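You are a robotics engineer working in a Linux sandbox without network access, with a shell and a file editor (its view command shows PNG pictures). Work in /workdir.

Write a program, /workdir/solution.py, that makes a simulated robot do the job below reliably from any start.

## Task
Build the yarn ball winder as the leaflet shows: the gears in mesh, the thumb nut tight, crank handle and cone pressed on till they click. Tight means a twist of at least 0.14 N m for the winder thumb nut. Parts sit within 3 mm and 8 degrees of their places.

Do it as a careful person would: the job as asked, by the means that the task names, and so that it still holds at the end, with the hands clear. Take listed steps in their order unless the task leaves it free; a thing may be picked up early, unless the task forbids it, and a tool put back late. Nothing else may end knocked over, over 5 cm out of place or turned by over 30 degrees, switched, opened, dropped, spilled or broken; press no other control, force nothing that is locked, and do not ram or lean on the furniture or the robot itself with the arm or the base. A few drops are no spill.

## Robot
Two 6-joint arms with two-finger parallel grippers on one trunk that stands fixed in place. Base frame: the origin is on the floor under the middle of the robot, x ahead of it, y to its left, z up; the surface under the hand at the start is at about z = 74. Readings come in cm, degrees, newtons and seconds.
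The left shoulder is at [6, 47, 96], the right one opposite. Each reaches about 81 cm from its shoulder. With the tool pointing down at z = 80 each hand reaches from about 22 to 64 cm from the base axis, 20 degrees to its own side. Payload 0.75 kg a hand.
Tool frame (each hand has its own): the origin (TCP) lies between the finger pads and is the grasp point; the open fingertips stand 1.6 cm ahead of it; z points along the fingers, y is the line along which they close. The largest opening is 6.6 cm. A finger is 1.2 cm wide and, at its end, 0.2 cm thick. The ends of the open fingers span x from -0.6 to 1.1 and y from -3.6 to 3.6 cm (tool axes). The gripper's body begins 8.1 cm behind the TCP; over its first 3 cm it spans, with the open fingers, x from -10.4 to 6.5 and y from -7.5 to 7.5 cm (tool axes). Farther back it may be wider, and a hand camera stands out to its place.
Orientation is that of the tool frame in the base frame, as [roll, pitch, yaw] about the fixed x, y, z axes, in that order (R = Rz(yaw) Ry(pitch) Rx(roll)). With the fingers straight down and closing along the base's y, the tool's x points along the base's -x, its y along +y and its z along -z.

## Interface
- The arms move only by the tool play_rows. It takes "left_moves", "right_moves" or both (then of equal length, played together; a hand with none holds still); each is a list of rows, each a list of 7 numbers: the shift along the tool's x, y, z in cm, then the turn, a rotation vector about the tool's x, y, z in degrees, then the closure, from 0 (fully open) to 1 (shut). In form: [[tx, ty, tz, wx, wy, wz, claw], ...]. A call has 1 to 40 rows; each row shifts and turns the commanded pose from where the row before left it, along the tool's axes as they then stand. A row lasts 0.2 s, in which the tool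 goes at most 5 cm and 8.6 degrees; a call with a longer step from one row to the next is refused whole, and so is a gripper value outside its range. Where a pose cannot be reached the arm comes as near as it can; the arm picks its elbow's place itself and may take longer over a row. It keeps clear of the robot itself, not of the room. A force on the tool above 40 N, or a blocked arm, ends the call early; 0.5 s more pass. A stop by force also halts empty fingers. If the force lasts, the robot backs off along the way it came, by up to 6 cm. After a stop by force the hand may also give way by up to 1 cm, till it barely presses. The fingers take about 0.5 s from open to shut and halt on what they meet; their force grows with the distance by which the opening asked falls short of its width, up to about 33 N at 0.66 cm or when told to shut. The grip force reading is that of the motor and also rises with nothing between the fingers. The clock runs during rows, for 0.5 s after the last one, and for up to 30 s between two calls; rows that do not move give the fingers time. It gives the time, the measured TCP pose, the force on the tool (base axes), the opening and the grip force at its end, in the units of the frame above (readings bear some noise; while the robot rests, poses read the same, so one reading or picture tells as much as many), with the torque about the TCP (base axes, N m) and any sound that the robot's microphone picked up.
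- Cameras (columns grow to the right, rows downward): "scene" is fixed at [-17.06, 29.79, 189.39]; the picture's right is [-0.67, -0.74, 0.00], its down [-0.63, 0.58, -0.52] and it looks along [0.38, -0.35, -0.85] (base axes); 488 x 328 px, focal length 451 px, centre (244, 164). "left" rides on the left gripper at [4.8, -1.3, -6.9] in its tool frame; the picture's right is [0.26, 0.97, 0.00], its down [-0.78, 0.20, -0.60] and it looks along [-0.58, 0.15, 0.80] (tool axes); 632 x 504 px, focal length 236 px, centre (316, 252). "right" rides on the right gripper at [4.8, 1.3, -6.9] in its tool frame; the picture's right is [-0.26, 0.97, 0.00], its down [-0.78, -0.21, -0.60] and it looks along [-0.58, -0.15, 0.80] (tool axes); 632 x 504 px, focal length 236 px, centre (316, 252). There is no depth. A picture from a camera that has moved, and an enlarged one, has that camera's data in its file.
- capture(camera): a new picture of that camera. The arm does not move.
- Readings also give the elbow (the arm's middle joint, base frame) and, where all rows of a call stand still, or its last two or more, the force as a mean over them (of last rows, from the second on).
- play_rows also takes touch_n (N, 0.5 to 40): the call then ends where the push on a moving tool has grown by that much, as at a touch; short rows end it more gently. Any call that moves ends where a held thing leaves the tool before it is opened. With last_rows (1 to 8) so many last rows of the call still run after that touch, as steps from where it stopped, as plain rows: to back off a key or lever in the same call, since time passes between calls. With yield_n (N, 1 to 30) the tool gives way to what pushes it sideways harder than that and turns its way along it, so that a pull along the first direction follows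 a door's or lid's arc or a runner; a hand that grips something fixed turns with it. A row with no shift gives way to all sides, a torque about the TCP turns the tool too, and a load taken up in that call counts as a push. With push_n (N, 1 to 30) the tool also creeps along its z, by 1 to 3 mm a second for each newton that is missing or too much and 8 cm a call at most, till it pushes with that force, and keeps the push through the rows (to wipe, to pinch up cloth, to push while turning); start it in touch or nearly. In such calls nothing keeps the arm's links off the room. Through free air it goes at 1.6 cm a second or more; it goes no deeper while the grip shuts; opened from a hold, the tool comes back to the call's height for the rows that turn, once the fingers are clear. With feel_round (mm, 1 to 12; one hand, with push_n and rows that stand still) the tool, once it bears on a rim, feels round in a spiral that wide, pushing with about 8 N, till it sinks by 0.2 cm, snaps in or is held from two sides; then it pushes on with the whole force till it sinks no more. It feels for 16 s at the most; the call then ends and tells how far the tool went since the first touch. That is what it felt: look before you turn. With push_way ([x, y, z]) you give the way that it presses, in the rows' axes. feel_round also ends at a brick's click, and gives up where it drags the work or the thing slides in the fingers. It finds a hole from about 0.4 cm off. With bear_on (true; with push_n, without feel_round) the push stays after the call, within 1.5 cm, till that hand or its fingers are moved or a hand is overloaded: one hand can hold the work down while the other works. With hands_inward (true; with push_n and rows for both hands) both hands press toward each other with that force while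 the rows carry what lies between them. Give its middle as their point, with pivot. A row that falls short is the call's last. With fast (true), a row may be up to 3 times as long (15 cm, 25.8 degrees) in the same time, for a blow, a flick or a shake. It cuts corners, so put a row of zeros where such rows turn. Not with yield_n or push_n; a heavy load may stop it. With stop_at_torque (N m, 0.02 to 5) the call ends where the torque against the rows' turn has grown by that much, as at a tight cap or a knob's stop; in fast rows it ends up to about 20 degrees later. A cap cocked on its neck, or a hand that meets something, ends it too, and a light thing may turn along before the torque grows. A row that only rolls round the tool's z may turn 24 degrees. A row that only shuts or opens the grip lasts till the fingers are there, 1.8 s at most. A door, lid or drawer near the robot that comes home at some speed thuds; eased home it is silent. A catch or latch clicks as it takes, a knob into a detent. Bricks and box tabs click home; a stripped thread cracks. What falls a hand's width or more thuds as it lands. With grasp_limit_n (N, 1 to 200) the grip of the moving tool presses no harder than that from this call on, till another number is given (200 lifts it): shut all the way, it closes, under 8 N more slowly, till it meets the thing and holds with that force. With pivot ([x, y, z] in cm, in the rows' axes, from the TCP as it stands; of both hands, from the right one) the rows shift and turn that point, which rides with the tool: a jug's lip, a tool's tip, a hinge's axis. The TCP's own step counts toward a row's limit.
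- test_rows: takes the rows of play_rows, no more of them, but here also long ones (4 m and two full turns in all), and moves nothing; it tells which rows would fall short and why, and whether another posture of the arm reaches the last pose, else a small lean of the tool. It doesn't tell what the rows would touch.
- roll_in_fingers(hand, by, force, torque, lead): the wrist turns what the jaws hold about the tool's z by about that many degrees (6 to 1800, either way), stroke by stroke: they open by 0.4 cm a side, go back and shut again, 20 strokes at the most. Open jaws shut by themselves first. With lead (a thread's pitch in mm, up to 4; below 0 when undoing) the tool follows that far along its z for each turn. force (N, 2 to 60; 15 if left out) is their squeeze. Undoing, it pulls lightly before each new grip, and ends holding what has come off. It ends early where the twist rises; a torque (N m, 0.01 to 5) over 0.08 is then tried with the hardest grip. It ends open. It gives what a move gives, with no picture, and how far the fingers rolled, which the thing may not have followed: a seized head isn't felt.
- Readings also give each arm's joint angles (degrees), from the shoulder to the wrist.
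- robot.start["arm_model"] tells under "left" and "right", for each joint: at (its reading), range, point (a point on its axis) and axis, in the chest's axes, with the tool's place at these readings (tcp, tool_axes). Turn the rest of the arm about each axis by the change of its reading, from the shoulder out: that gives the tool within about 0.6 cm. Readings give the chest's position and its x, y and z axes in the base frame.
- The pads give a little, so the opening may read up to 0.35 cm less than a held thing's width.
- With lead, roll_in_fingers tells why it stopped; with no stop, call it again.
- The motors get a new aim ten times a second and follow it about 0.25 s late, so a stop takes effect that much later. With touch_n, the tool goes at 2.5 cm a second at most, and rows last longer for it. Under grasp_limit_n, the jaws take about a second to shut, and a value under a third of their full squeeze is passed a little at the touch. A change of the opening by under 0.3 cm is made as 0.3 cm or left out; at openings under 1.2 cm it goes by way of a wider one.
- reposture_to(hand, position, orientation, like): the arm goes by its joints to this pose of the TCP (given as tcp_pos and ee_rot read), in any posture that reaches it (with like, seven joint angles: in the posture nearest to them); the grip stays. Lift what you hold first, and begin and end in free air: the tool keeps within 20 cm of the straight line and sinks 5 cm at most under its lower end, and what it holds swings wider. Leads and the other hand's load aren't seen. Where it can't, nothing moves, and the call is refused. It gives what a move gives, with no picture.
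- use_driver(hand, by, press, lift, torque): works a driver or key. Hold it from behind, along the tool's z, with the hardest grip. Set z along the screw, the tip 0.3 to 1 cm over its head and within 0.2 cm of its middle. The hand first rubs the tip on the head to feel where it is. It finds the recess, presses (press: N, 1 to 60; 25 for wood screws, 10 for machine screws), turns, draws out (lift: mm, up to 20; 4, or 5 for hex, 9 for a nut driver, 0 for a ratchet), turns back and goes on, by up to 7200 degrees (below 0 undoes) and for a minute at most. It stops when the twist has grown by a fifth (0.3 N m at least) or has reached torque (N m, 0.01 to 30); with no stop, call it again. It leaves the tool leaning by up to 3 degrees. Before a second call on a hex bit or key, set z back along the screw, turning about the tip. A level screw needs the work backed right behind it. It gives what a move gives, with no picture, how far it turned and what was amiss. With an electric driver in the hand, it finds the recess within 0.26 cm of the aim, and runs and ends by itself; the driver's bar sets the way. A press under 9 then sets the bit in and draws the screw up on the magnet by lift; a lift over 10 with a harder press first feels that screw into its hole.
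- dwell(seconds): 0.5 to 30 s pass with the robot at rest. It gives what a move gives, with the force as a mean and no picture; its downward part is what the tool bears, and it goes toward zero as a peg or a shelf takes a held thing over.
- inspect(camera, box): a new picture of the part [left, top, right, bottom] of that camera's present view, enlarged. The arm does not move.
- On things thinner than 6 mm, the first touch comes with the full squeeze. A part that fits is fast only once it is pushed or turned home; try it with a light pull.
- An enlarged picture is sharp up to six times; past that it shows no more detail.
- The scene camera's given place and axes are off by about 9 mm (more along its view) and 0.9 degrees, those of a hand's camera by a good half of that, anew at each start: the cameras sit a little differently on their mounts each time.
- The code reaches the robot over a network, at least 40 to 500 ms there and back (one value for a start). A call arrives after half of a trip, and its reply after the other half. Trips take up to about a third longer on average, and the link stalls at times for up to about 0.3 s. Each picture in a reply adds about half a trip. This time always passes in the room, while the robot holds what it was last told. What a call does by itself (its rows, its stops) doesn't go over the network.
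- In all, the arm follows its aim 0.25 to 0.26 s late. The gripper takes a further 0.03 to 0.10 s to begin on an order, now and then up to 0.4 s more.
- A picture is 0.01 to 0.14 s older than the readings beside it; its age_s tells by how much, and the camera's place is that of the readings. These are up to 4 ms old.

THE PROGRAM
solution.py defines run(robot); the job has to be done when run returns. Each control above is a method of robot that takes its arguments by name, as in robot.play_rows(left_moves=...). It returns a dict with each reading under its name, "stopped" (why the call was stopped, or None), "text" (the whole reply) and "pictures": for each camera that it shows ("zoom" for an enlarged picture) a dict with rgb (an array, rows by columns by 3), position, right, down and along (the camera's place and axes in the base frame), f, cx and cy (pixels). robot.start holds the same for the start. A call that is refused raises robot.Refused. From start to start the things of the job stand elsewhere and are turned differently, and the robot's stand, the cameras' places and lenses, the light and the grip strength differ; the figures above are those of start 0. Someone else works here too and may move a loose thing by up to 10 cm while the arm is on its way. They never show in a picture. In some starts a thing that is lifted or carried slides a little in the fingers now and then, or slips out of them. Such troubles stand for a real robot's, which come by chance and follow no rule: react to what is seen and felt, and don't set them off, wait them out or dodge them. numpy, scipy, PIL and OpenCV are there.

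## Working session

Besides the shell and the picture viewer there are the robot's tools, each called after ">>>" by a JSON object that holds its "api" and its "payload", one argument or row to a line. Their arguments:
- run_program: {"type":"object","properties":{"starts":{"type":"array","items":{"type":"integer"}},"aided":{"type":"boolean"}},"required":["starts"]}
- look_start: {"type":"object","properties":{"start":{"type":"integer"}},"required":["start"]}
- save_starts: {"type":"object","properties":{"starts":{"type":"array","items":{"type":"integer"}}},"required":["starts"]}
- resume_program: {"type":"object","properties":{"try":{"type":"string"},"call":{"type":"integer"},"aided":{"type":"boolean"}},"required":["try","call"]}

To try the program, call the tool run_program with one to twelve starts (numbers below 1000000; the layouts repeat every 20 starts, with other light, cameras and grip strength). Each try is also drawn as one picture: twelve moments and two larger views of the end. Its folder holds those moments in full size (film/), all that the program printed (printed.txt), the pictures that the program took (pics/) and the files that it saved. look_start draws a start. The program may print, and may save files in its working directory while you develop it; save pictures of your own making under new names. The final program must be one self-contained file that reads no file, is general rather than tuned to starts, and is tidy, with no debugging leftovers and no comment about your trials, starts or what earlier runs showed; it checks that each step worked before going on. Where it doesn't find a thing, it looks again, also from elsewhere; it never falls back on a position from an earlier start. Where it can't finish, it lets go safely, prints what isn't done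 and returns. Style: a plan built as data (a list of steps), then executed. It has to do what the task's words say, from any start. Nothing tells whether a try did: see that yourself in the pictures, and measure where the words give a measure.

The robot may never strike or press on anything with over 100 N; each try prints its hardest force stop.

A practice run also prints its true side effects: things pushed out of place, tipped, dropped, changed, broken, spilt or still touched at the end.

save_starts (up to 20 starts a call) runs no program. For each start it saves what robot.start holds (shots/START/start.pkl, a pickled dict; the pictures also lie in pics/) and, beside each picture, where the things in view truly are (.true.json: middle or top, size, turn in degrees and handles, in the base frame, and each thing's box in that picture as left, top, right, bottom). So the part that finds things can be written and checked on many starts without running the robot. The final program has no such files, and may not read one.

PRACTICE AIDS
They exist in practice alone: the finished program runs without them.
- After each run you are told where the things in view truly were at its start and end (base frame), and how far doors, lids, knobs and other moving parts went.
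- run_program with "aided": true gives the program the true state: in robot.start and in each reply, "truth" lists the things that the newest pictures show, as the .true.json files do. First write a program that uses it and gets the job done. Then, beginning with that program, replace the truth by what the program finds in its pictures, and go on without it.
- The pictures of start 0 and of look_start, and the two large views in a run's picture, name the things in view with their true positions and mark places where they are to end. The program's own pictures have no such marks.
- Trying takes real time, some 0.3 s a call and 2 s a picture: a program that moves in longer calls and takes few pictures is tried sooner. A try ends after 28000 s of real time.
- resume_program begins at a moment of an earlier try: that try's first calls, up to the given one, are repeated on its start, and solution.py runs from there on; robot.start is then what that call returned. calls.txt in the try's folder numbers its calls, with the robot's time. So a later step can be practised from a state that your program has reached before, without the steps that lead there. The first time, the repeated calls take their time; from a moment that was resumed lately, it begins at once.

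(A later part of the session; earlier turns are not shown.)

```bash
cd /workdir && wc -l m/*.py x_*.py && cat build.sh && cat m/a_geometry.py m/b_shapes.py
```

```text
  117 m/a_geometry.py
  217 m/b_shapes.py
  175 m/c_arm.py
  162 m/d_vision.py
  102 m/e_things.py
  206 m/f_finding.py
   99 m/g_bench.py
  138 m/h_looking.py
  175 m/i_planning.py
   14 m/w_plan.py
   52 x_dev.py
   10 x_run1.py
   29 x_survey.py
 1496 total
#!/bin/bash
# usage: build.sh [extra files...]  -> solution.py
cd /workdir && cat m/[a-w]_*.py "$@" > solution.py && python -m py_compile solution.py
"""Builds the yarn ball winder.

Both hand cameras survey the table. Every thing is found by its colour and then measured by
laying a model of its edges over the picture. The fixed base of the winder doubles as the
target on which the arms and their cameras are calibrated. PLAN, at the end, lists the steps.

Lengths are in cm, angles in radians, poses are 4 x 4 matrices in the robot's base frame.
"""
from collections import namedtuple
from functools import cache

import cv2
import numpy as np
from scipy.spatial import ConvexHull
from scipy.spatial.transform import Rotation

DEG = np.pi / 180
TABLE = 74.0
UP = np.array([0.0, 0.0, 1.0])


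class Setback(Exception):
    """An attempt did not work out; the step may be tried again."""


# ---------------------------------------------------------------- geometry

def rot_x(a):
    c, s = np.cos(a), np.sin(a)
    return np.array([[1, 0, 0], [0, c, -s], [0, s, c]])


def rot_y(a):
    c, s = np.cos(a), np.sin(a)
    return np.array([[c, 0, s], [0, 1, 0], [-s, 0, c]])


def rot_z(a):
    c, s = np.cos(a), np.sin(a)
    return np.array([[c, -s, 0], [s, c, 0], [0, 0, 1]])


def turn_matrix(vector):
    return cv2.Rodrigues(np.array(vector, float))[0]


def turn_vector(matrix):
    return Rotation.from_matrix(matrix).as_rotvec()


def frame(turn=np.eye(3), place=(0, 0, 0)):
    pose = np.eye(4)
    pose[:3, :3], pose[:3, 3] = turn, place
    return pose


def invert(pose):
    return frame(pose[:3, :3].T, -pose[:3, :3].T @ pose[:3, 3])


def apply(pose, points):
    return np.asarray(points, float) @ pose[:3, :3].T + pose[:3, 3]


def shifted(pose, by):
    return frame(place=by) @ pose


def backed(tool, by):
    """The tool pose drawn back along its fingers."""
    return tool @ frame(place=(0, 0, -by))


def twist(step, centre):
    """The motion that turns by step[3:] about centre and then shifts by step[:3]."""
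    turn = turn_matrix(step[3:])
    return frame(turn, centre - turn @ centre + step[:3])


def difference(goal, start, centre):
    """The twist about centre that takes start to goal."""
    motion = goal @ invert(start)
    return np.r_[apply(motion, centre) - centre, turn_vector(motion[:3, :3])]


def unit(vectors):
    return vectors / np.maximum(np.linalg.norm(vectors, axis=-1, keepdims=True), 1e-12)


def tilt_of(pose):
    return np.arccos(np.clip(pose[2, 2], -1, 1))


def heading_of(pose):
    return np.arctan2(pose[1, 0], pose[0, 0])


def around(count):
    return np.arange(count) * 2 * np.pi / count


def circle(radius, z, count, at=(0, 0)):
    a = around(count)
    return np.c_[at[0] + radius * np.cos(a), at[1] + radius * np.sin(a), np.full(count, z)]


def spread(shift, turn, axes=np.eye(3)):
    """Weight matrix of a pose that is known to these deviations (cm, degrees) along the axes."""
    deviations = np.r_[np.broadcast_to(shift, 3), np.broadcast_to(turn, 3) * DEG]
    both = np.kron(np.eye(2), axes)
    return both @ np.diag(deviations ** -2.0) @ both.T


def hand_pose(place, heading, tilt):
    """Fingers down, leaning by tilt towards heading (both in degrees), camera on the near side."""
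    return frame(rot_z(heading * DEG) @ rot_y(np.pi - tilt * DEG), place)


# ---------------------------------------------------------------- models of the things

class Shape:
    """Convex solids, together with the edges that a camera can see on them."""

    def __init__(self):
        self.faces = []
        self.corners = np.zeros((0, 3))
        self.points = np.zeros((0, 3))
        self.tangents = np.zeros((0, 3))
        self.flanks = np.zeros((0, 6))

    @property
    def middle(self):
        return (self.corners.min(0) + self.corners.max(0)) / 2

    @property
    def radius(self):
        return np.linalg.norm(self.corners - self.middle, axis=1).max()

    def solid(self, corners):
        self.faces.append(np.unique(ConvexHull(corners).equations.round(5), axis=0))
        self.corners = np.r_[self.corners, corners]
        return self

    def box(self, xs, ys, zs):
        return self.solid([[x, y, z] for x in xs for y in ys for z in zs])

    def lathe(self, profile, at=(0, 0), outline=5):
        """A turned body from (radius, z) pairs, with that many outline points for each stretch."""
        for (r0, z0), (r1, z1) in zip(profile, profile[1:]):
            if z1 > z0:
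                self.solid(np.r_[circle(r0, z0, 16, at), circle(r1, z1, 16, at)])
                for t in (np.arange(outline) + 0.5) / max(outline, 1):
                    row = [*at, r0 + (r1 - r0) * t, z0 + (z1 - z0) * t, (r1 - r0) / (z1 - z0)]
                    self.flanks = np.r_[self.flanks, [row + [-1], row + [1]]]
        return self

    def edge(self, points, tangents):
        self.points = np.r_[self.points, points]
        self.tangents = np.r_[self.tangents, unit(tangents)]
        return self

    def loop(self, points):
        return self.edge(points, np.roll(points, -1, 0) - np.roll(points, 1, 0))

    def ring(self, radius, z, count=32, at=(0, 0)):
        return self.loop(circle(radius, z, count, at))

    def line(self, a, b, count):
        a, b = np.array(a, float), np.array(b, float)
        return self.edge(a + np.outer((np.arange(count) + 0.5) / count, b - a), np.tile(b - a, (count, 1)))

    def rectangle(self, xs, ys, z, counts):
        for x in xs:
            self.line((x, ys[0], z), (x, ys[1], z), counts[1])
        for y in ys:
            self.line((xs[0], y, z), (xs[1], y, z), counts[0])
        return self

    def teeth(self, count, profile, z):
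        """The outline of gear teeth, from (radius, half width) pairs."""
        for angle in around(count):
            for side in (-1, 1):
                flank = np.array([[r, side * w, z] for r, w in profile]) @ rot_z(angle).T
                for a, b in zip(flank, flank[1:]):
                    self.line(a, b, 1)
            self.edge([rot_z(angle) @ [profile[-1][0], 0, z]], rot_z(angle)[:, 1:2].T)
        return self

    def outline(self, eye):
        """Points and tangents of the edges, and of the turned bodies' outlines as seen from eye."""
        at, (radius, z, slope, side) = self.flanks[:, :2], self.flanks[:, 2:].T
        towards = eye[:2] - at
        cosine = (radius + slope * (eye[2] - z)) / np.linalg.norm(towards, axis=1)
        angle = np.arctan2(towards[:, 1], towards[:, 0]) + side * np.arccos(np.clip(cosine, -1, 1))
        out = np.c_[np.cos(angle), np.sin(angle)]
        real = abs(cosine) < 1
        points = np.c_[at + out * radius[:, None], z]
        tangents = unit(np.c_[out * slope[:, None], np.ones(len(z))])
        return np.r_[self.points, points[real]], np.r_[self.tangents, tangents[real]]

    def hides(self, points, eye, margin=-0.01):
        """Which of the points the solids, grown by margin, hide from the eye."""
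        hidden = np.zeros(len(points), bool)
        for faces in self.faces:
            a = points @ faces[:, :3].T + faces[:, 3] - margin
            b = faces[:, :3] @ eye + faces[:, 3] - margin
            crossing = a / np.where(a == b, 1e-9, a - b)
            enter = np.where((a > 0) & (b < 0), crossing, 0).max(1)
            leave = np.where((a < 0) & (b > 0), crossing, 1).min(1)
            hidden |= (enter < leave) & ~((a > 0) & (b > 0)).any(1)
        return hidden

    def distance(self, points):
        return np.min([(points @ faces[:, :3].T + faces[:, 3]).max(1) for faces in self.faces], axis=0)


DECK = 2.0
PLAIN_AXLE, THREADED_AXLE, MORTISE = (-3.025, 0), (6.21, 0), (-11.22, 0)
CRANK_PIN = (4.43, 0)


def base_shape():
    xs, ys = (-13.5, 13.5), (-4.5, 4.5)
    shape = Shape().box(xs, ys, (0, DECK)).rectangle(xs, ys, DECK, (36, 14)).rectangle(xs, ys, 0, (16, 8))
    for x in (-12.25, 12.25):
        for y in (-3.32, 3.32):
            shape.ring(0.44, DECK + 0.02, 10, (x, y))
    shape.rectangle((MORTISE[0] - 0.44, MORTISE[0] + 0.44), (-0.74, 0.74), DECK, (3, 4))
    for at, top, plain in ((PLAIN_AXLE, 4.17, 4.0), (THREADED_AXLE, 5.1, 3.8)):
        shape.lathe([(0.39, DECK), (0.39, DECK + plain)], at, 8)
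        shape.lathe([(0.39, DECK + plain), (0.39, DECK + top - 0.1)], at, 0)
        shape.ring(0.29, DECK + top, 10, at).ring(0.39, DECK, 10, at)
    return shape


def spacer_shape():
    shape = Shape().lathe([(1.1, 0), (1.1, 0.93)], outline=4).lathe([(1.1, 0.93), (1.03, 1)], outline=0)
    return shape.ring(1.1, 0.07).ring(1.1, 0.93).ring(1.03, 1).ring(0.506, 1, 24).ring(0.506, 0, 24)


def nut_shape():
    shape = Shape().lathe([(0.8, 0), (0.8, 0.36)], outline=0).lathe([(1.4, 0.36), (1.4, 1.22)], outline=3)
    return shape.ring(1.4, 0.36, 48).ring(1.4, 1.22, 48).ring(1.34, 1.3, 24).ring(0.52, 1.3, 24)


def small_gear_shape():
    shape = Shape().lathe([(3.15, 0), (3.15, 1)], outline=0)
    shape.teeth(14, [(2.28, 0.3), (2.6, 0.324), (2.85, 0.268), (3.15, 0.104)], 1)
    shape.lathe([(1.6, 1), (1.6, 2.15), (0.95, 2.15), (0.95, 3.45)], outline=4)
    shape.lathe([(1.02, 3.6), (0.85, 4)], outline=0)
    return shape.ring(1.6, 1).ring(1.6, 2.15).ring(0.95, 2.15, 20).ring(0.85, 4, 24)


def large_gear_shape():
    shape = Shape().lathe([(6.75, 0), (6.75, 1)], outline=0)
    shape.teeth(32, [(5.88, 0.31), (6.2, 0.32), (6.45, 0.27), (6.75, 0.1)], 1)
    shape.lathe([(1.5, 1), (1.5, 2.75)], outline=6).ring(1.5, 1).ring(1.5, 2.75, 40).ring(0.41, 2.75, 20)
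    shape.lathe([(0.7, 1), (0.7, 1.2)], CRANK_PIN, 0).lathe([(0.29, 1.2), (0.29, 3.4)], CRANK_PIN, 8)
    return shape.ring(0.7, 1.2, 20, CRANK_PIN).ring(0.22, 3.4, 8, CRANK_PIN)


def crank_shape():
    shape = Shape().lathe([(0.79, 0), (0.79, 2.37)], outline=10)
    shape.lathe([(0.79, 2.37), (0.96, 3.5), (0.95, 4.3), (0.42, 4.9)], outline=4)
    return shape.ring(0.79, 0, 24).ring(0.79, 2.37, 16).ring(0.42, 4.9, 12).ring(0.39, 0, 12)


def cone_shape():
    shape = Shape().lathe([(3.5, 0), (3.5, 0.31)], outline=0).lathe([(2, 0.31), (2, 1.76)], outline=3)
    shape.lathe([(2, 1.76), (1.57, 8.32)], outline=18).lathe([(1.57, 8.32), (1.7, 8.58), (1.7, 8.9)], outline=1)
    return shape.ring(3.5, 0, 48).ring(3.5, 0.31, 48).ring(2, 0.31, 24).ring(1.62, 9, 28).ring(1.15, 0, 20)


def guide_shape():
    """The origin lies in the shoulder above the tenon."""
    xs, ys, top = (-0.79, 0.79), (-0.95, 0.95), 8.05
    shape = Shape().box(xs, ys, (0, top)).rectangle(xs, ys, top, (5, 5)).rectangle(xs, ys, 0, (5, 5))
    shape.box((-0.15, 0.15), (-1, 1), (top, 10)).box((-0.42, 0.42), (-0.72, 0.72), (-1.6, 0))
    for x in xs:
        for y in ys:
            shape.line((x, y, 0), (x, y, top), 16)
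    return shape


def holder_shape():
    xs, ys = (-6, 6), (-2.4, 2.4)
    shape = Shape().box(xs, ys, (0, 1.8)).rectangle(xs, ys, 1.8, (22, 10)).rectangle(xs, ys, 0, (10, 5))
    return shape.lathe([(0.27, 1.8), (0.27, 3.2)], (3, 0), 3)


def leaflet_shape():
    """A tent card; its face looks along -y."""
    foot, ridge = [[x, y, 0] for x in (-21, 21) for y in (-9.65, 9.65)], [[-21, 0, 26.5], [21, 0, 26.5]]
    shape = Shape().solid(foot + ridge).line(foot[0], foot[2], 30)
    return shape.line(foot[0], (-21, -6.4, 9), 12).line(foot[2], (21, -6.4, 9), 12)


def finger_edges(opening):
    """The outline of the fingertips as the hand's own camera sees it."""
    shape = Shape().box((-1, 1), (-1, 1), (-1, 1))
    shape.faces = []
    for side in (-1, 1):
        near, far, outer = [np.array([x, side * (opening / 2 + y), 1.6])
                            for x, y in ((0.87, -0.01), (-0.1, -0.01), (0.87, 0.21))]
        shape.line(near, far, 8).line(far, far + 3 * np.array([-0.353, side * 0.098, -1]), 16)
        shape.line(outer, outer + 3 * np.array([0.205, side * 0.434, -1]), 16)
    return shape


def finger_solids(opening):
    """What the fingers hide from the hand's own camera."""
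    shape = Shape()
    sections = ((1.6, -0.1, 0.87, 0.0, 0.21), (-4.0, -2.3, 2.4, 0.4, 2.9), (-9.0, -2.5, 2.6, 0.4, 3.6))
    for side in (-1, 1):
        shape.solid([[x, side * (opening / 2 + y), z] for z, x0, x1, y0, y1 in sections
                     for x in (x0, x1) for y in (y0, y1)])
    return shape


@cache
def hand_points(opening):
    """Points on the fingers and the gripper's body, each with the room that it needs: x, y, z, room."""
    points = []
    for back in (0, 0.4, 0.8, 1.3, 1.9, 2.6, 3.4, 4.3, 5.3, 6.5, 8):
        for x in np.linspace(max(-0.6 - 0.27 * back, -2.6), 0.9 + 0.21 * back, 3 if back < 3 else 5):
            for y in np.linspace(0.1 * min(back, 4), 0.3 + 0.43 * back, 2 if back < 3 else 4):
                points += [[x, side * (opening / 2 + y), 1.6 - back, 0.08 + 0.05 * back] for side in (-1, 1)]
    for box in (((-3.5, 3.5), (-7.5, 7.5), (-11, -8.1)), ((-10.4, -3.5), (-3, 3), (-14, -8.1)),
                ((3.5, 6.5), (-2.5, 2.5), (-11, -6.5)), ((-3.5, 3.5), (-3.5, 3.5), (-22, -12))):
        xs, ys, zs = [np.linspace(low, high, int((high - low) / 1.4) + 2) for low, high in box]
        points += [[x, y, z, 0.4] for x in xs for y in ys for z in zs
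                   if x in box[0] or y in box[1] or z in box[2]]
    return np.array(points)
```

```bash
cd /workdir && cat m/c_arm.py m/d_vision.py
```

```text
# ---------------------------------------------------------------- the arms

UPPER_ARM, FOREARM, HAND, ELBOW_BEND = 30.585, 30.0, 19.98, 11.227 * DEG
JOINT_LOW = np.array([-150, -95, 24, -168, 10, -168]) * DEG
JOINT_HIGH = np.array([150, 69, 165, 168, 120, 168]) * DEG
FULL_OPENING = 6.6


def chain(shoulder, q):
    """The place and axis of each of the six joints, and the tool's pose."""
    waist = rot_z(q[0])
    elbow = shoulder + UPPER_ARM * (waist @ rot_y(q[1] + ELBOW_BEND))[:, 2]
    forearm = waist @ rot_y(q[1] + q[2])
    wrist = elbow + FOREARM * forearm[:, 2]
    rolled = forearm @ rot_z(q[3])
    tool = rolled @ rot_y(q[4]) @ rot_z(q[5])
    places = np.array([shoulder, shoulder, elbow, wrist, wrist, wrist])
    axes = np.array([UP, waist[:, 1], waist[:, 1], forearm[:, 2], rolled[:, 1], tool[:, 2]])
    return places, axes, frame(tool, wrist + HAND * tool[:, 2])


def joints_for(shoulder, poses):
    """Joint angles for a pose or a stack of poses; the arm comes out straight where it is too short."""
    turn = poses[..., :3, :3]
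    wrist = poses[..., :3, 3] - HAND * turn[..., 2] - shoulder
    reach = np.clip(np.linalg.norm(wrist, axis=-1), 1, UPPER_ARM + FOREARM - 1e-9)
    waist = np.arctan2(wrist[..., 1], wrist[..., 0])
    lift = (np.arctan2(np.hypot(wrist[..., 0], wrist[..., 1]), wrist[..., 2]) - ELBOW_BEND
            - np.arccos((UPPER_ARM ** 2 + reach ** 2 - FOREARM ** 2) / (2 * UPPER_ARM * reach)))
    elbow = np.arccos((reach ** 2 - UPPER_ARM ** 2 - FOREARM ** 2) / (2 * UPPER_ARM * FOREARM)) + ELBOW_BEND
    forearm = Rotation.from_euler("ZY", np.stack([waist, lift + elbow], -1)).as_matrix()
    rest = np.swapaxes(forearm, -1, -2) @ turn
    return np.stack([waist, lift, elbow, np.arctan2(rest[..., 1, 2], rest[..., 0, 2]),
                     np.arccos(np.clip(rest[..., 2, 2], -1, 1)),
                     np.arctan2(rest[..., 2, 1], -rest[..., 2, 0])], -1)


def joint_room(q):
    """How far the nearest joint is from the end of its usable range."""
    return np.minimum(q - JOINT_LOW, JOINT_HIGH - q).min(-1)


def gravity_load(shoulder, q):
    """The torque of the arm's own weight on each joint, in N m."""
    places, axes, tool = chain(shoulder, q)
    elbow, wrist = places[2], places[3]
    load = np.zeros(6)
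    for mass, centre, joints in ((0.8, 0.35 * shoulder + 0.65 * elbow, 2), (0.73, 0.37 * elbow + 0.63 * wrist, 3),
                                 (0.73, apply(tool, (-0.9, 0, -10.3)), 6)):
        lever = (centre - places[:joints]) / 100
        load[:joints] += 9.81 * mass * (axes[:joints, 1] * lever[:, 0] - axes[:joints, 0] * lever[:, 1])
    return load


class Arm:
    """One arm: what its readings mean, and how its soft joints are brought to a pose.

    errors holds the joints' offsets (6), their give under the arm's weight (6), and the twist
    of the camera on its mount (6).
    lag is reading minus order for each joint when it last moved up (row 0) or down (row 1).
    """

    def __init__(self, robot, side):
        self.robot, self.side = robot, side
        self.shoulder = np.array(robot.start["chest position"]) + [6, 47 if side == "left" else -47, 0]
        self.errors = np.zeros(18)
        self.lag = np.array([[-0.15, 0.25, 0.05, -0.08, -0.2, -0.2], [0.18, 1.6, 0.5, 0.12, 0.35, 0.2]]) * DEG
        self.falling = np.zeros(6, bool)
        self.claw, self.held = 0.0, None
        self.read(robot.start)
        self.order = self.joints
        picture = robot.start["pictures"][side]
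        self.given_mount = invert(chain(self.shoulder, self.joints)[2]) @ camera_of(picture)
        self.focal, self.picture_size = picture["f"], np.array(np.shape(picture["rgb"])[1::-1])

    def read(self, reply):
        turn = Rotation.from_euler("xyz", reply[self.side + "_ee_rot"], degrees=True).as_matrix()
        self.joints = joints_for(self.shoulder, frame(turn, reply[self.side + "_tcp_pos"]))
        self.opening = reply[self.side + "_gripper_width"]
        self.reply = reply

    def misreading(self, q, errors):
        return errors[:6] + errors[6:12] * gravity_load(self.shoulder, q)

    def tool_at(self, q, errors):
        return chain(self.shoulder, q + self.misreading(q, errors))[2]

    def mount(self, errors):
        return twist(errors[12:], self.given_mount[:3, 3]) @ self.given_mount

    @property
    def pose(self):
        """Where the tool truly is."""
        return self.tool_at(self.joints, self.errors)

    def joints_at(self, pose):
        """The joint readings at which the tool truly has this pose."""
        q = joints_for(self.shoulder, pose)
        return q - self.misreading(q - self.misreading(q, self.errors), self.errors)

    def rows_to(self, orders):
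        """Rows that lead through the ordered joint angles, each within the limits of one row."""
        rows, last = [], self.order
        for order in orders:
            for count in range(1, 60):
                poses = [chain(self.shoulder, last + (order - last) * k / count)[2] for k in range(count + 1)]
                steps = [invert(a) @ b for a, b in zip(poses, poses[1:])]
                steps = np.array([np.r_[step[:3, 3], turn_vector(step[:3, :3]) / DEG] for step in steps])
                if (np.linalg.norm(steps.reshape(-1, 2, 3), axis=2) < (4.8, 8.4)).all():
                    break
            rows += [[*map(float, step), self.claw] for step in steps]
            last = order
        return rows

    def play(self, orders, rest=1):
        rows = self.rows_to(orders) + [[0.0] * 6 + [self.claw]] * rest
        for first in range(0, len(rows), 40):
            self.read(self.robot.play_rows(**{self.side + "_moves": rows[first:first + 40]}))
            if self.reply["stopped"]:
                why = self.reply["stopped"]
                self.anchor()
                raise Setback(f"the {self.side} arm {why}")
        if len(orders):
            self.order = orders[-1]

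    def anchor(self):
        """Makes the commanded pose known again by ordering the pose that the arm already has."""
        self.order = self.joints
        try:
            self.read(self.robot.reposture_to(hand=self.side, position=list(self.reply[self.side + "_tcp_pos"]),
                                              orientation=list(self.reply[self.side + "_ee_rot"])))
        except self.robot.Refused:
            pass

    def follow(self, path, rest=1):
        """Leads the joint readings along the path, ordering each joint ahead by its friction."""
        orders, last = [], self.joints
        for q in path:
            moves = abs(q - last) > 0.05 * DEG
            self.falling = np.where(moves, q < last, self.falling)
            last = np.where(moves, q, last)
            orders.append(q - np.where(self.falling, self.lag[1], self.lag[0]))
        self.play(orders, rest)

    def learn_lag(self):
        """Call this after a gentle move through free air."""
        surprise = self.joints - self.order - np.where(self.falling, self.lag[1], self.lag[0])
        self.lag += np.clip(surprise, -DEG, DEG) * np.where([~self.falling, self.falling], 0.8, 0.4)
        self.lag[1] = np.maximum(self.lag[1], self.lag[0] + 0.1 * DEG)

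    def glide(self, goal, step=1.0, rest=1):
        """Moves the tool along a straight line, step cm a row."""
        start = self.pose
        way = difference(goal, start, start[:3, 3])
        count = int(max(np.linalg.norm(way[:3]) / step, np.linalg.norm(way[3:]) / (4 * DEG))) + 1
        shares = np.r_[np.arange(1, count) / count, 1 - 0.3 / count, 1]
        path = np.array([self.joints_at(twist(way * share, start[:3, 3]) @ start) for share in shares])
        if joint_room(path).min() < -6 * DEG:
            raise Setback(f"the {self.side} arm cannot reach that far")
        self.follow(path, rest)

    def settle(self, goal, point=(0, 0, 0), within=0.05, tries=5, step=1.0):
        """Glides to the goal through free air and corrects until the given point of the tool is there."""
        for _ in range(tries):
            self.glide(goal, step)
            self.learn_lag()
            miss = apply(self.pose, point) - apply(goal, point)
            if np.hypot(*miss[:2]) < within and abs(miss[2]) < 2 * within:
                break

    def grip(self, opening):
        self.claw = float(np.clip(1 - opening / FULL_OPENING, 0, 1))
        self.play([], rest=2)


# ---------------------------------------------------------------- measuring in pictures

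GAMMA = 2.2
Fit = namedtuple("Fit", "pose weight score count")


def camera_of(picture):
    axes = np.array([picture["right"], picture["down"], picture["along"]], float).T
    return frame(Rotation.from_matrix(axes).as_matrix(), picture["position"])


def sample(image, pixels):
    pixels = pixels.astype(np.float32) - 0.5
    return cv2.remap(image, pixels[..., 0], pixels[..., 1], cv2.INTER_LINEAR, borderMode=cv2.BORDER_REPLICATE)


class View:
    """A picture from a hand camera. Its pose follows the arm's calibration as that improves."""

    def __init__(self, arm, picture):
        self.arm, self.joints = arm, arm.joints
        self.rgb = np.asarray(picture["rgb"])
        self.focal, self.centre = picture["f"], np.array([picture["cx"], picture["cy"]])
        self.fingers = finger_solids(arm.opening)
        self.light = cv2.GaussianBlur((self.rgb.astype(np.float32) + 4) ** GAMMA, (0, 0), 0.8)
        self.soft = cv2.GaussianBlur(np.sqrt(self.rgb.astype(np.float32) + 4), (0, 0), 0.8)
        self.grains = {}
        self.update()

    def update(self):
        self.tool = self.arm.tool_at(self.joints, self.arm.errors)
        self.camera = self.tool @ self.arm.mount(self.arm.errors)
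        self.eye = self.camera[:3, 3]

    def pixels(self, points):
        local = apply(invert(self.camera), points)
        return local[..., :2] / np.maximum(local[..., 2:], 1e-3) * self.focal + self.centre

    def ray(self, pixel):
        return self.camera[:3, :3] @ np.r_[(pixel - self.centre) / self.focal, 1]

    def scale(self, point):
        """Pixels to the cm at that point."""
        return self.focal / max((point - self.eye) @ self.camera[:3, 2], 1)

    def shows(self, points, screens=(), past_fingers=True):
        """Which points lie in the picture and are hidden neither by the fingers nor by the screens."""
        pixels = self.pixels(points)
        shown = ((pixels > 3) & (pixels < np.array(self.rgb.shape[1::-1]) - 3)).all(1)
        solids = [(thing.shape, thing.pose, 0.03) for thing in screens]
        for shape, pose, margin in solids + [(self.fingers, self.tool, 0.1)] * past_fingers:
            back = invert(pose)
            shown[shown] = ~shape.hides(apply(back, points[shown]), apply(back, self.eye), margin)
        return shown

    def edges(self, shape, pose, screens=()):
        """The shape's visible edge points: where they are, their pixels and their normals in the picture."""
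        eye = apply(invert(pose), self.eye)
        points, tangents = shape.outline(eye)
        open_ = ~shape.hides(points, eye)
        points, tangents = apply(pose, points[open_]), tangents[open_] @ pose[:3, :3].T
        shown = self.shows(points, screens, past_fingers=bool(shape.faces))
        points, pixels = points[shown], self.pixels(points[shown])
        along = self.pixels(points + 1e-3 * tangents[shown]) - pixels
        return points, pixels, unit(along[:, ::-1] * [-1, 1])

    def nearest_edges(self, pixels, normals, sigma):
        """For each pixel, the offset along its normal to the likeliest edge, and that edge's strength."""
        steps = np.arange(-int(2.5 * sigma) - 3, int(2.5 * sigma) + 4)
        lines = pixels[:, None] + steps[None, :, None] * normals[:, None]
        profile = sum(sample(self.light, lines + k * normals[:, None, ::-1] * [1, -1]) for k in (-1.5, 0, 1.5)) / 3
        slope = np.linalg.norm(profile[:, 2:] - profile[:, :-2], axis=2)
        contrast = np.linalg.norm(profile[:, 3:-1] ** (0.5 / GAMMA) - profile[:, 1:-3] ** (0.5 / GAMMA), axis=2)
        a, b, c = slope[:, :-2], slope[:, 1:-1], slope[:, 2:]
        offset = steps[2:-2] + np.clip(0.5 * (a - c) / np.minimum(a - 2 * b + c, -1e-6), -0.5, 0.5)
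        strength = contrast ** 2 / (contrast ** 2 + 0.64) * ((b >= a) & (b > c))
        best = np.arange(len(pixels)), (strength * np.exp(-0.5 * (offset / sigma) ** 2)).argmax(1)
        return offset[best], strength[best]

    def grain(self, shrink=1, faint=0.3):
        """The direction of the edge at each pixel as a doubled angle, fading out where edges are faint."""
        if (shrink, faint) not in self.grains:
            image = cv2.resize(self.soft, None, fx=1 / shrink, fy=1 / shrink, interpolation=cv2.INTER_AREA)
            gx, gy = cv2.Sobel(image, -1, 1, 0) / 8, cv2.Sobel(image, -1, 0, 1) / 8
            xx, yy, xy = [product.sum(2) for product in (gx * gx, gy * gy, gx * gy)]
            grain = np.dstack([xx - yy, 2 * xy]) / (xx + yy + faint ** 2)[..., None]
            self.grains[shrink, faint] = cv2.GaussianBlur(grain, (0, 0), 0.6)
        return self.grains[shrink, faint]


def doubled(normals):
    return np.c_[normals[:, 0] ** 2 - normals[:, 1] ** 2, 2 * normals[:, 0] * normals[:, 1]].astype(np.float32)


def search(view, shape, poses, reach, screens=(), level=True, faint=0.3):
    """Slides each pose across the picture by up to reach; returns the best places, best first.

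    With level, the poses keep their height; without, their distance from the camera.
    """
    found = []
    scale = view.scale(apply(poses[len(poses) // 2], shape.middle))
    shrink = int(np.clip(max(scale * min(shape.radius, 3) / 22, scale * reach / 45), 1, 6))
    span = int(min(reach * scale / shrink, 70)) + 1
    grain = np.pad(view.grain(shrink, faint), ((span, span), (span, span), (0, 0)))
    for pose in poses:
        points, pixels, normals = view.edges(shape, pose, screens)
        if len(pixels) < 12:
            continue
        keep = np.random.default_rng(0).permutation(len(pixels))[:140]
        total = sum(grain[y:y + 2 * span + 1, x:x + 2 * span + 1] @ direction for (x, y), direction in
                    zip(np.minimum(pixels[keep] // shrink, np.array(grain.shape[1::-1]) - 2 * span - 1).astype(int),
                        doubled(normals[keep])))
        row, column = np.unravel_index(total.argmax(), total.shape)
        middle = points.mean(0)
        ray = view.ray(view.pixels(middle) + (np.array([column, row]) - span) * shrink)
        axis = UP if level and unit(ray)[2] < -0.3 else view.camera[:3, 2]
        place = view.eye + ray * ((middle - view.eye) @ axis) / (ray @ axis)
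        found.append((total.max() / (len(keep) + 10), shifted(pose, place - middle)))
    return [pose for _, pose in sorted(found, key=lambda item: -item[0])]


def fit(views, shape, start, weight, screens=(), prior=None, slack=0.2):
    """Moves the shape until its edges lie on those in the views.

    weight tells how firmly the pose is tied to prior, slack how far off (cm) start may be.
    The result has the weight that the pictures alone give, and how well the edges agree (up to 1).
    """
    pose, prior = start, start if prior is None else prior
    evidence = np.zeros((6, 6))
    for share in (1, 0.7, 0.5, 0.3, 0.2, 0, 0):
        centre = apply(pose, shape.middle)
        terms = []
        for view in views:
            points, pixels, normals = view.edges(shape, pose, screens)
            if len(points) < 6:
                continue
            sigma = np.clip(share * slack * view.scale(centre), 1.1, 14)
            offset, strength = view.nearest_edges(pixels, normals, sigma)
            local = apply(invert(view.camera), points)
            across = np.c_[normals, -(normals * local[:, :2]).sum(1) / local[:, 2]] * view.focal / local[:, 2:]
            across = across @ view.camera[:3, :3].T
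            terms.append(np.c_[across, np.cross(points - centre, across), offset] / (0.5 * sigma))
            terms[-1] = np.c_[terms[-1], strength * min(1, 80 / len(points))]
        if not terms:
            return Fit(pose, evidence, 0.0, 0)
        terms = np.concatenate(terms)
        slopes, offset, strength = terms[:, :6], terms[:, 6], terms[:, 7]
        step, pull = np.zeros(6), weight @ difference(prior, pose, centre)
        for _ in range(4):
            trust = strength / (1 + 0.7 * (offset - slopes @ step) ** 2) ** 2
            evidence = slopes.T * trust @ slopes
            step = np.linalg.solve(evidence + weight, slopes.T * trust @ offset + pull)
        pose = twist(step, centre) @ pose
    agreement = np.concatenate([agreement_in(view, shape, pose, screens) for view in views])
    return Fit(pose, evidence, agreement.sum() / (len(agreement) + 5), len(agreement))


def agreement_in(view, shape, pose, screens):
    _, pixels, normals = view.edges(shape, pose, screens)
    return (sample(view.grain(), pixels[None])[0] * doubled(normals)).sum(1) if len(pixels) else np.zeros(0)
```

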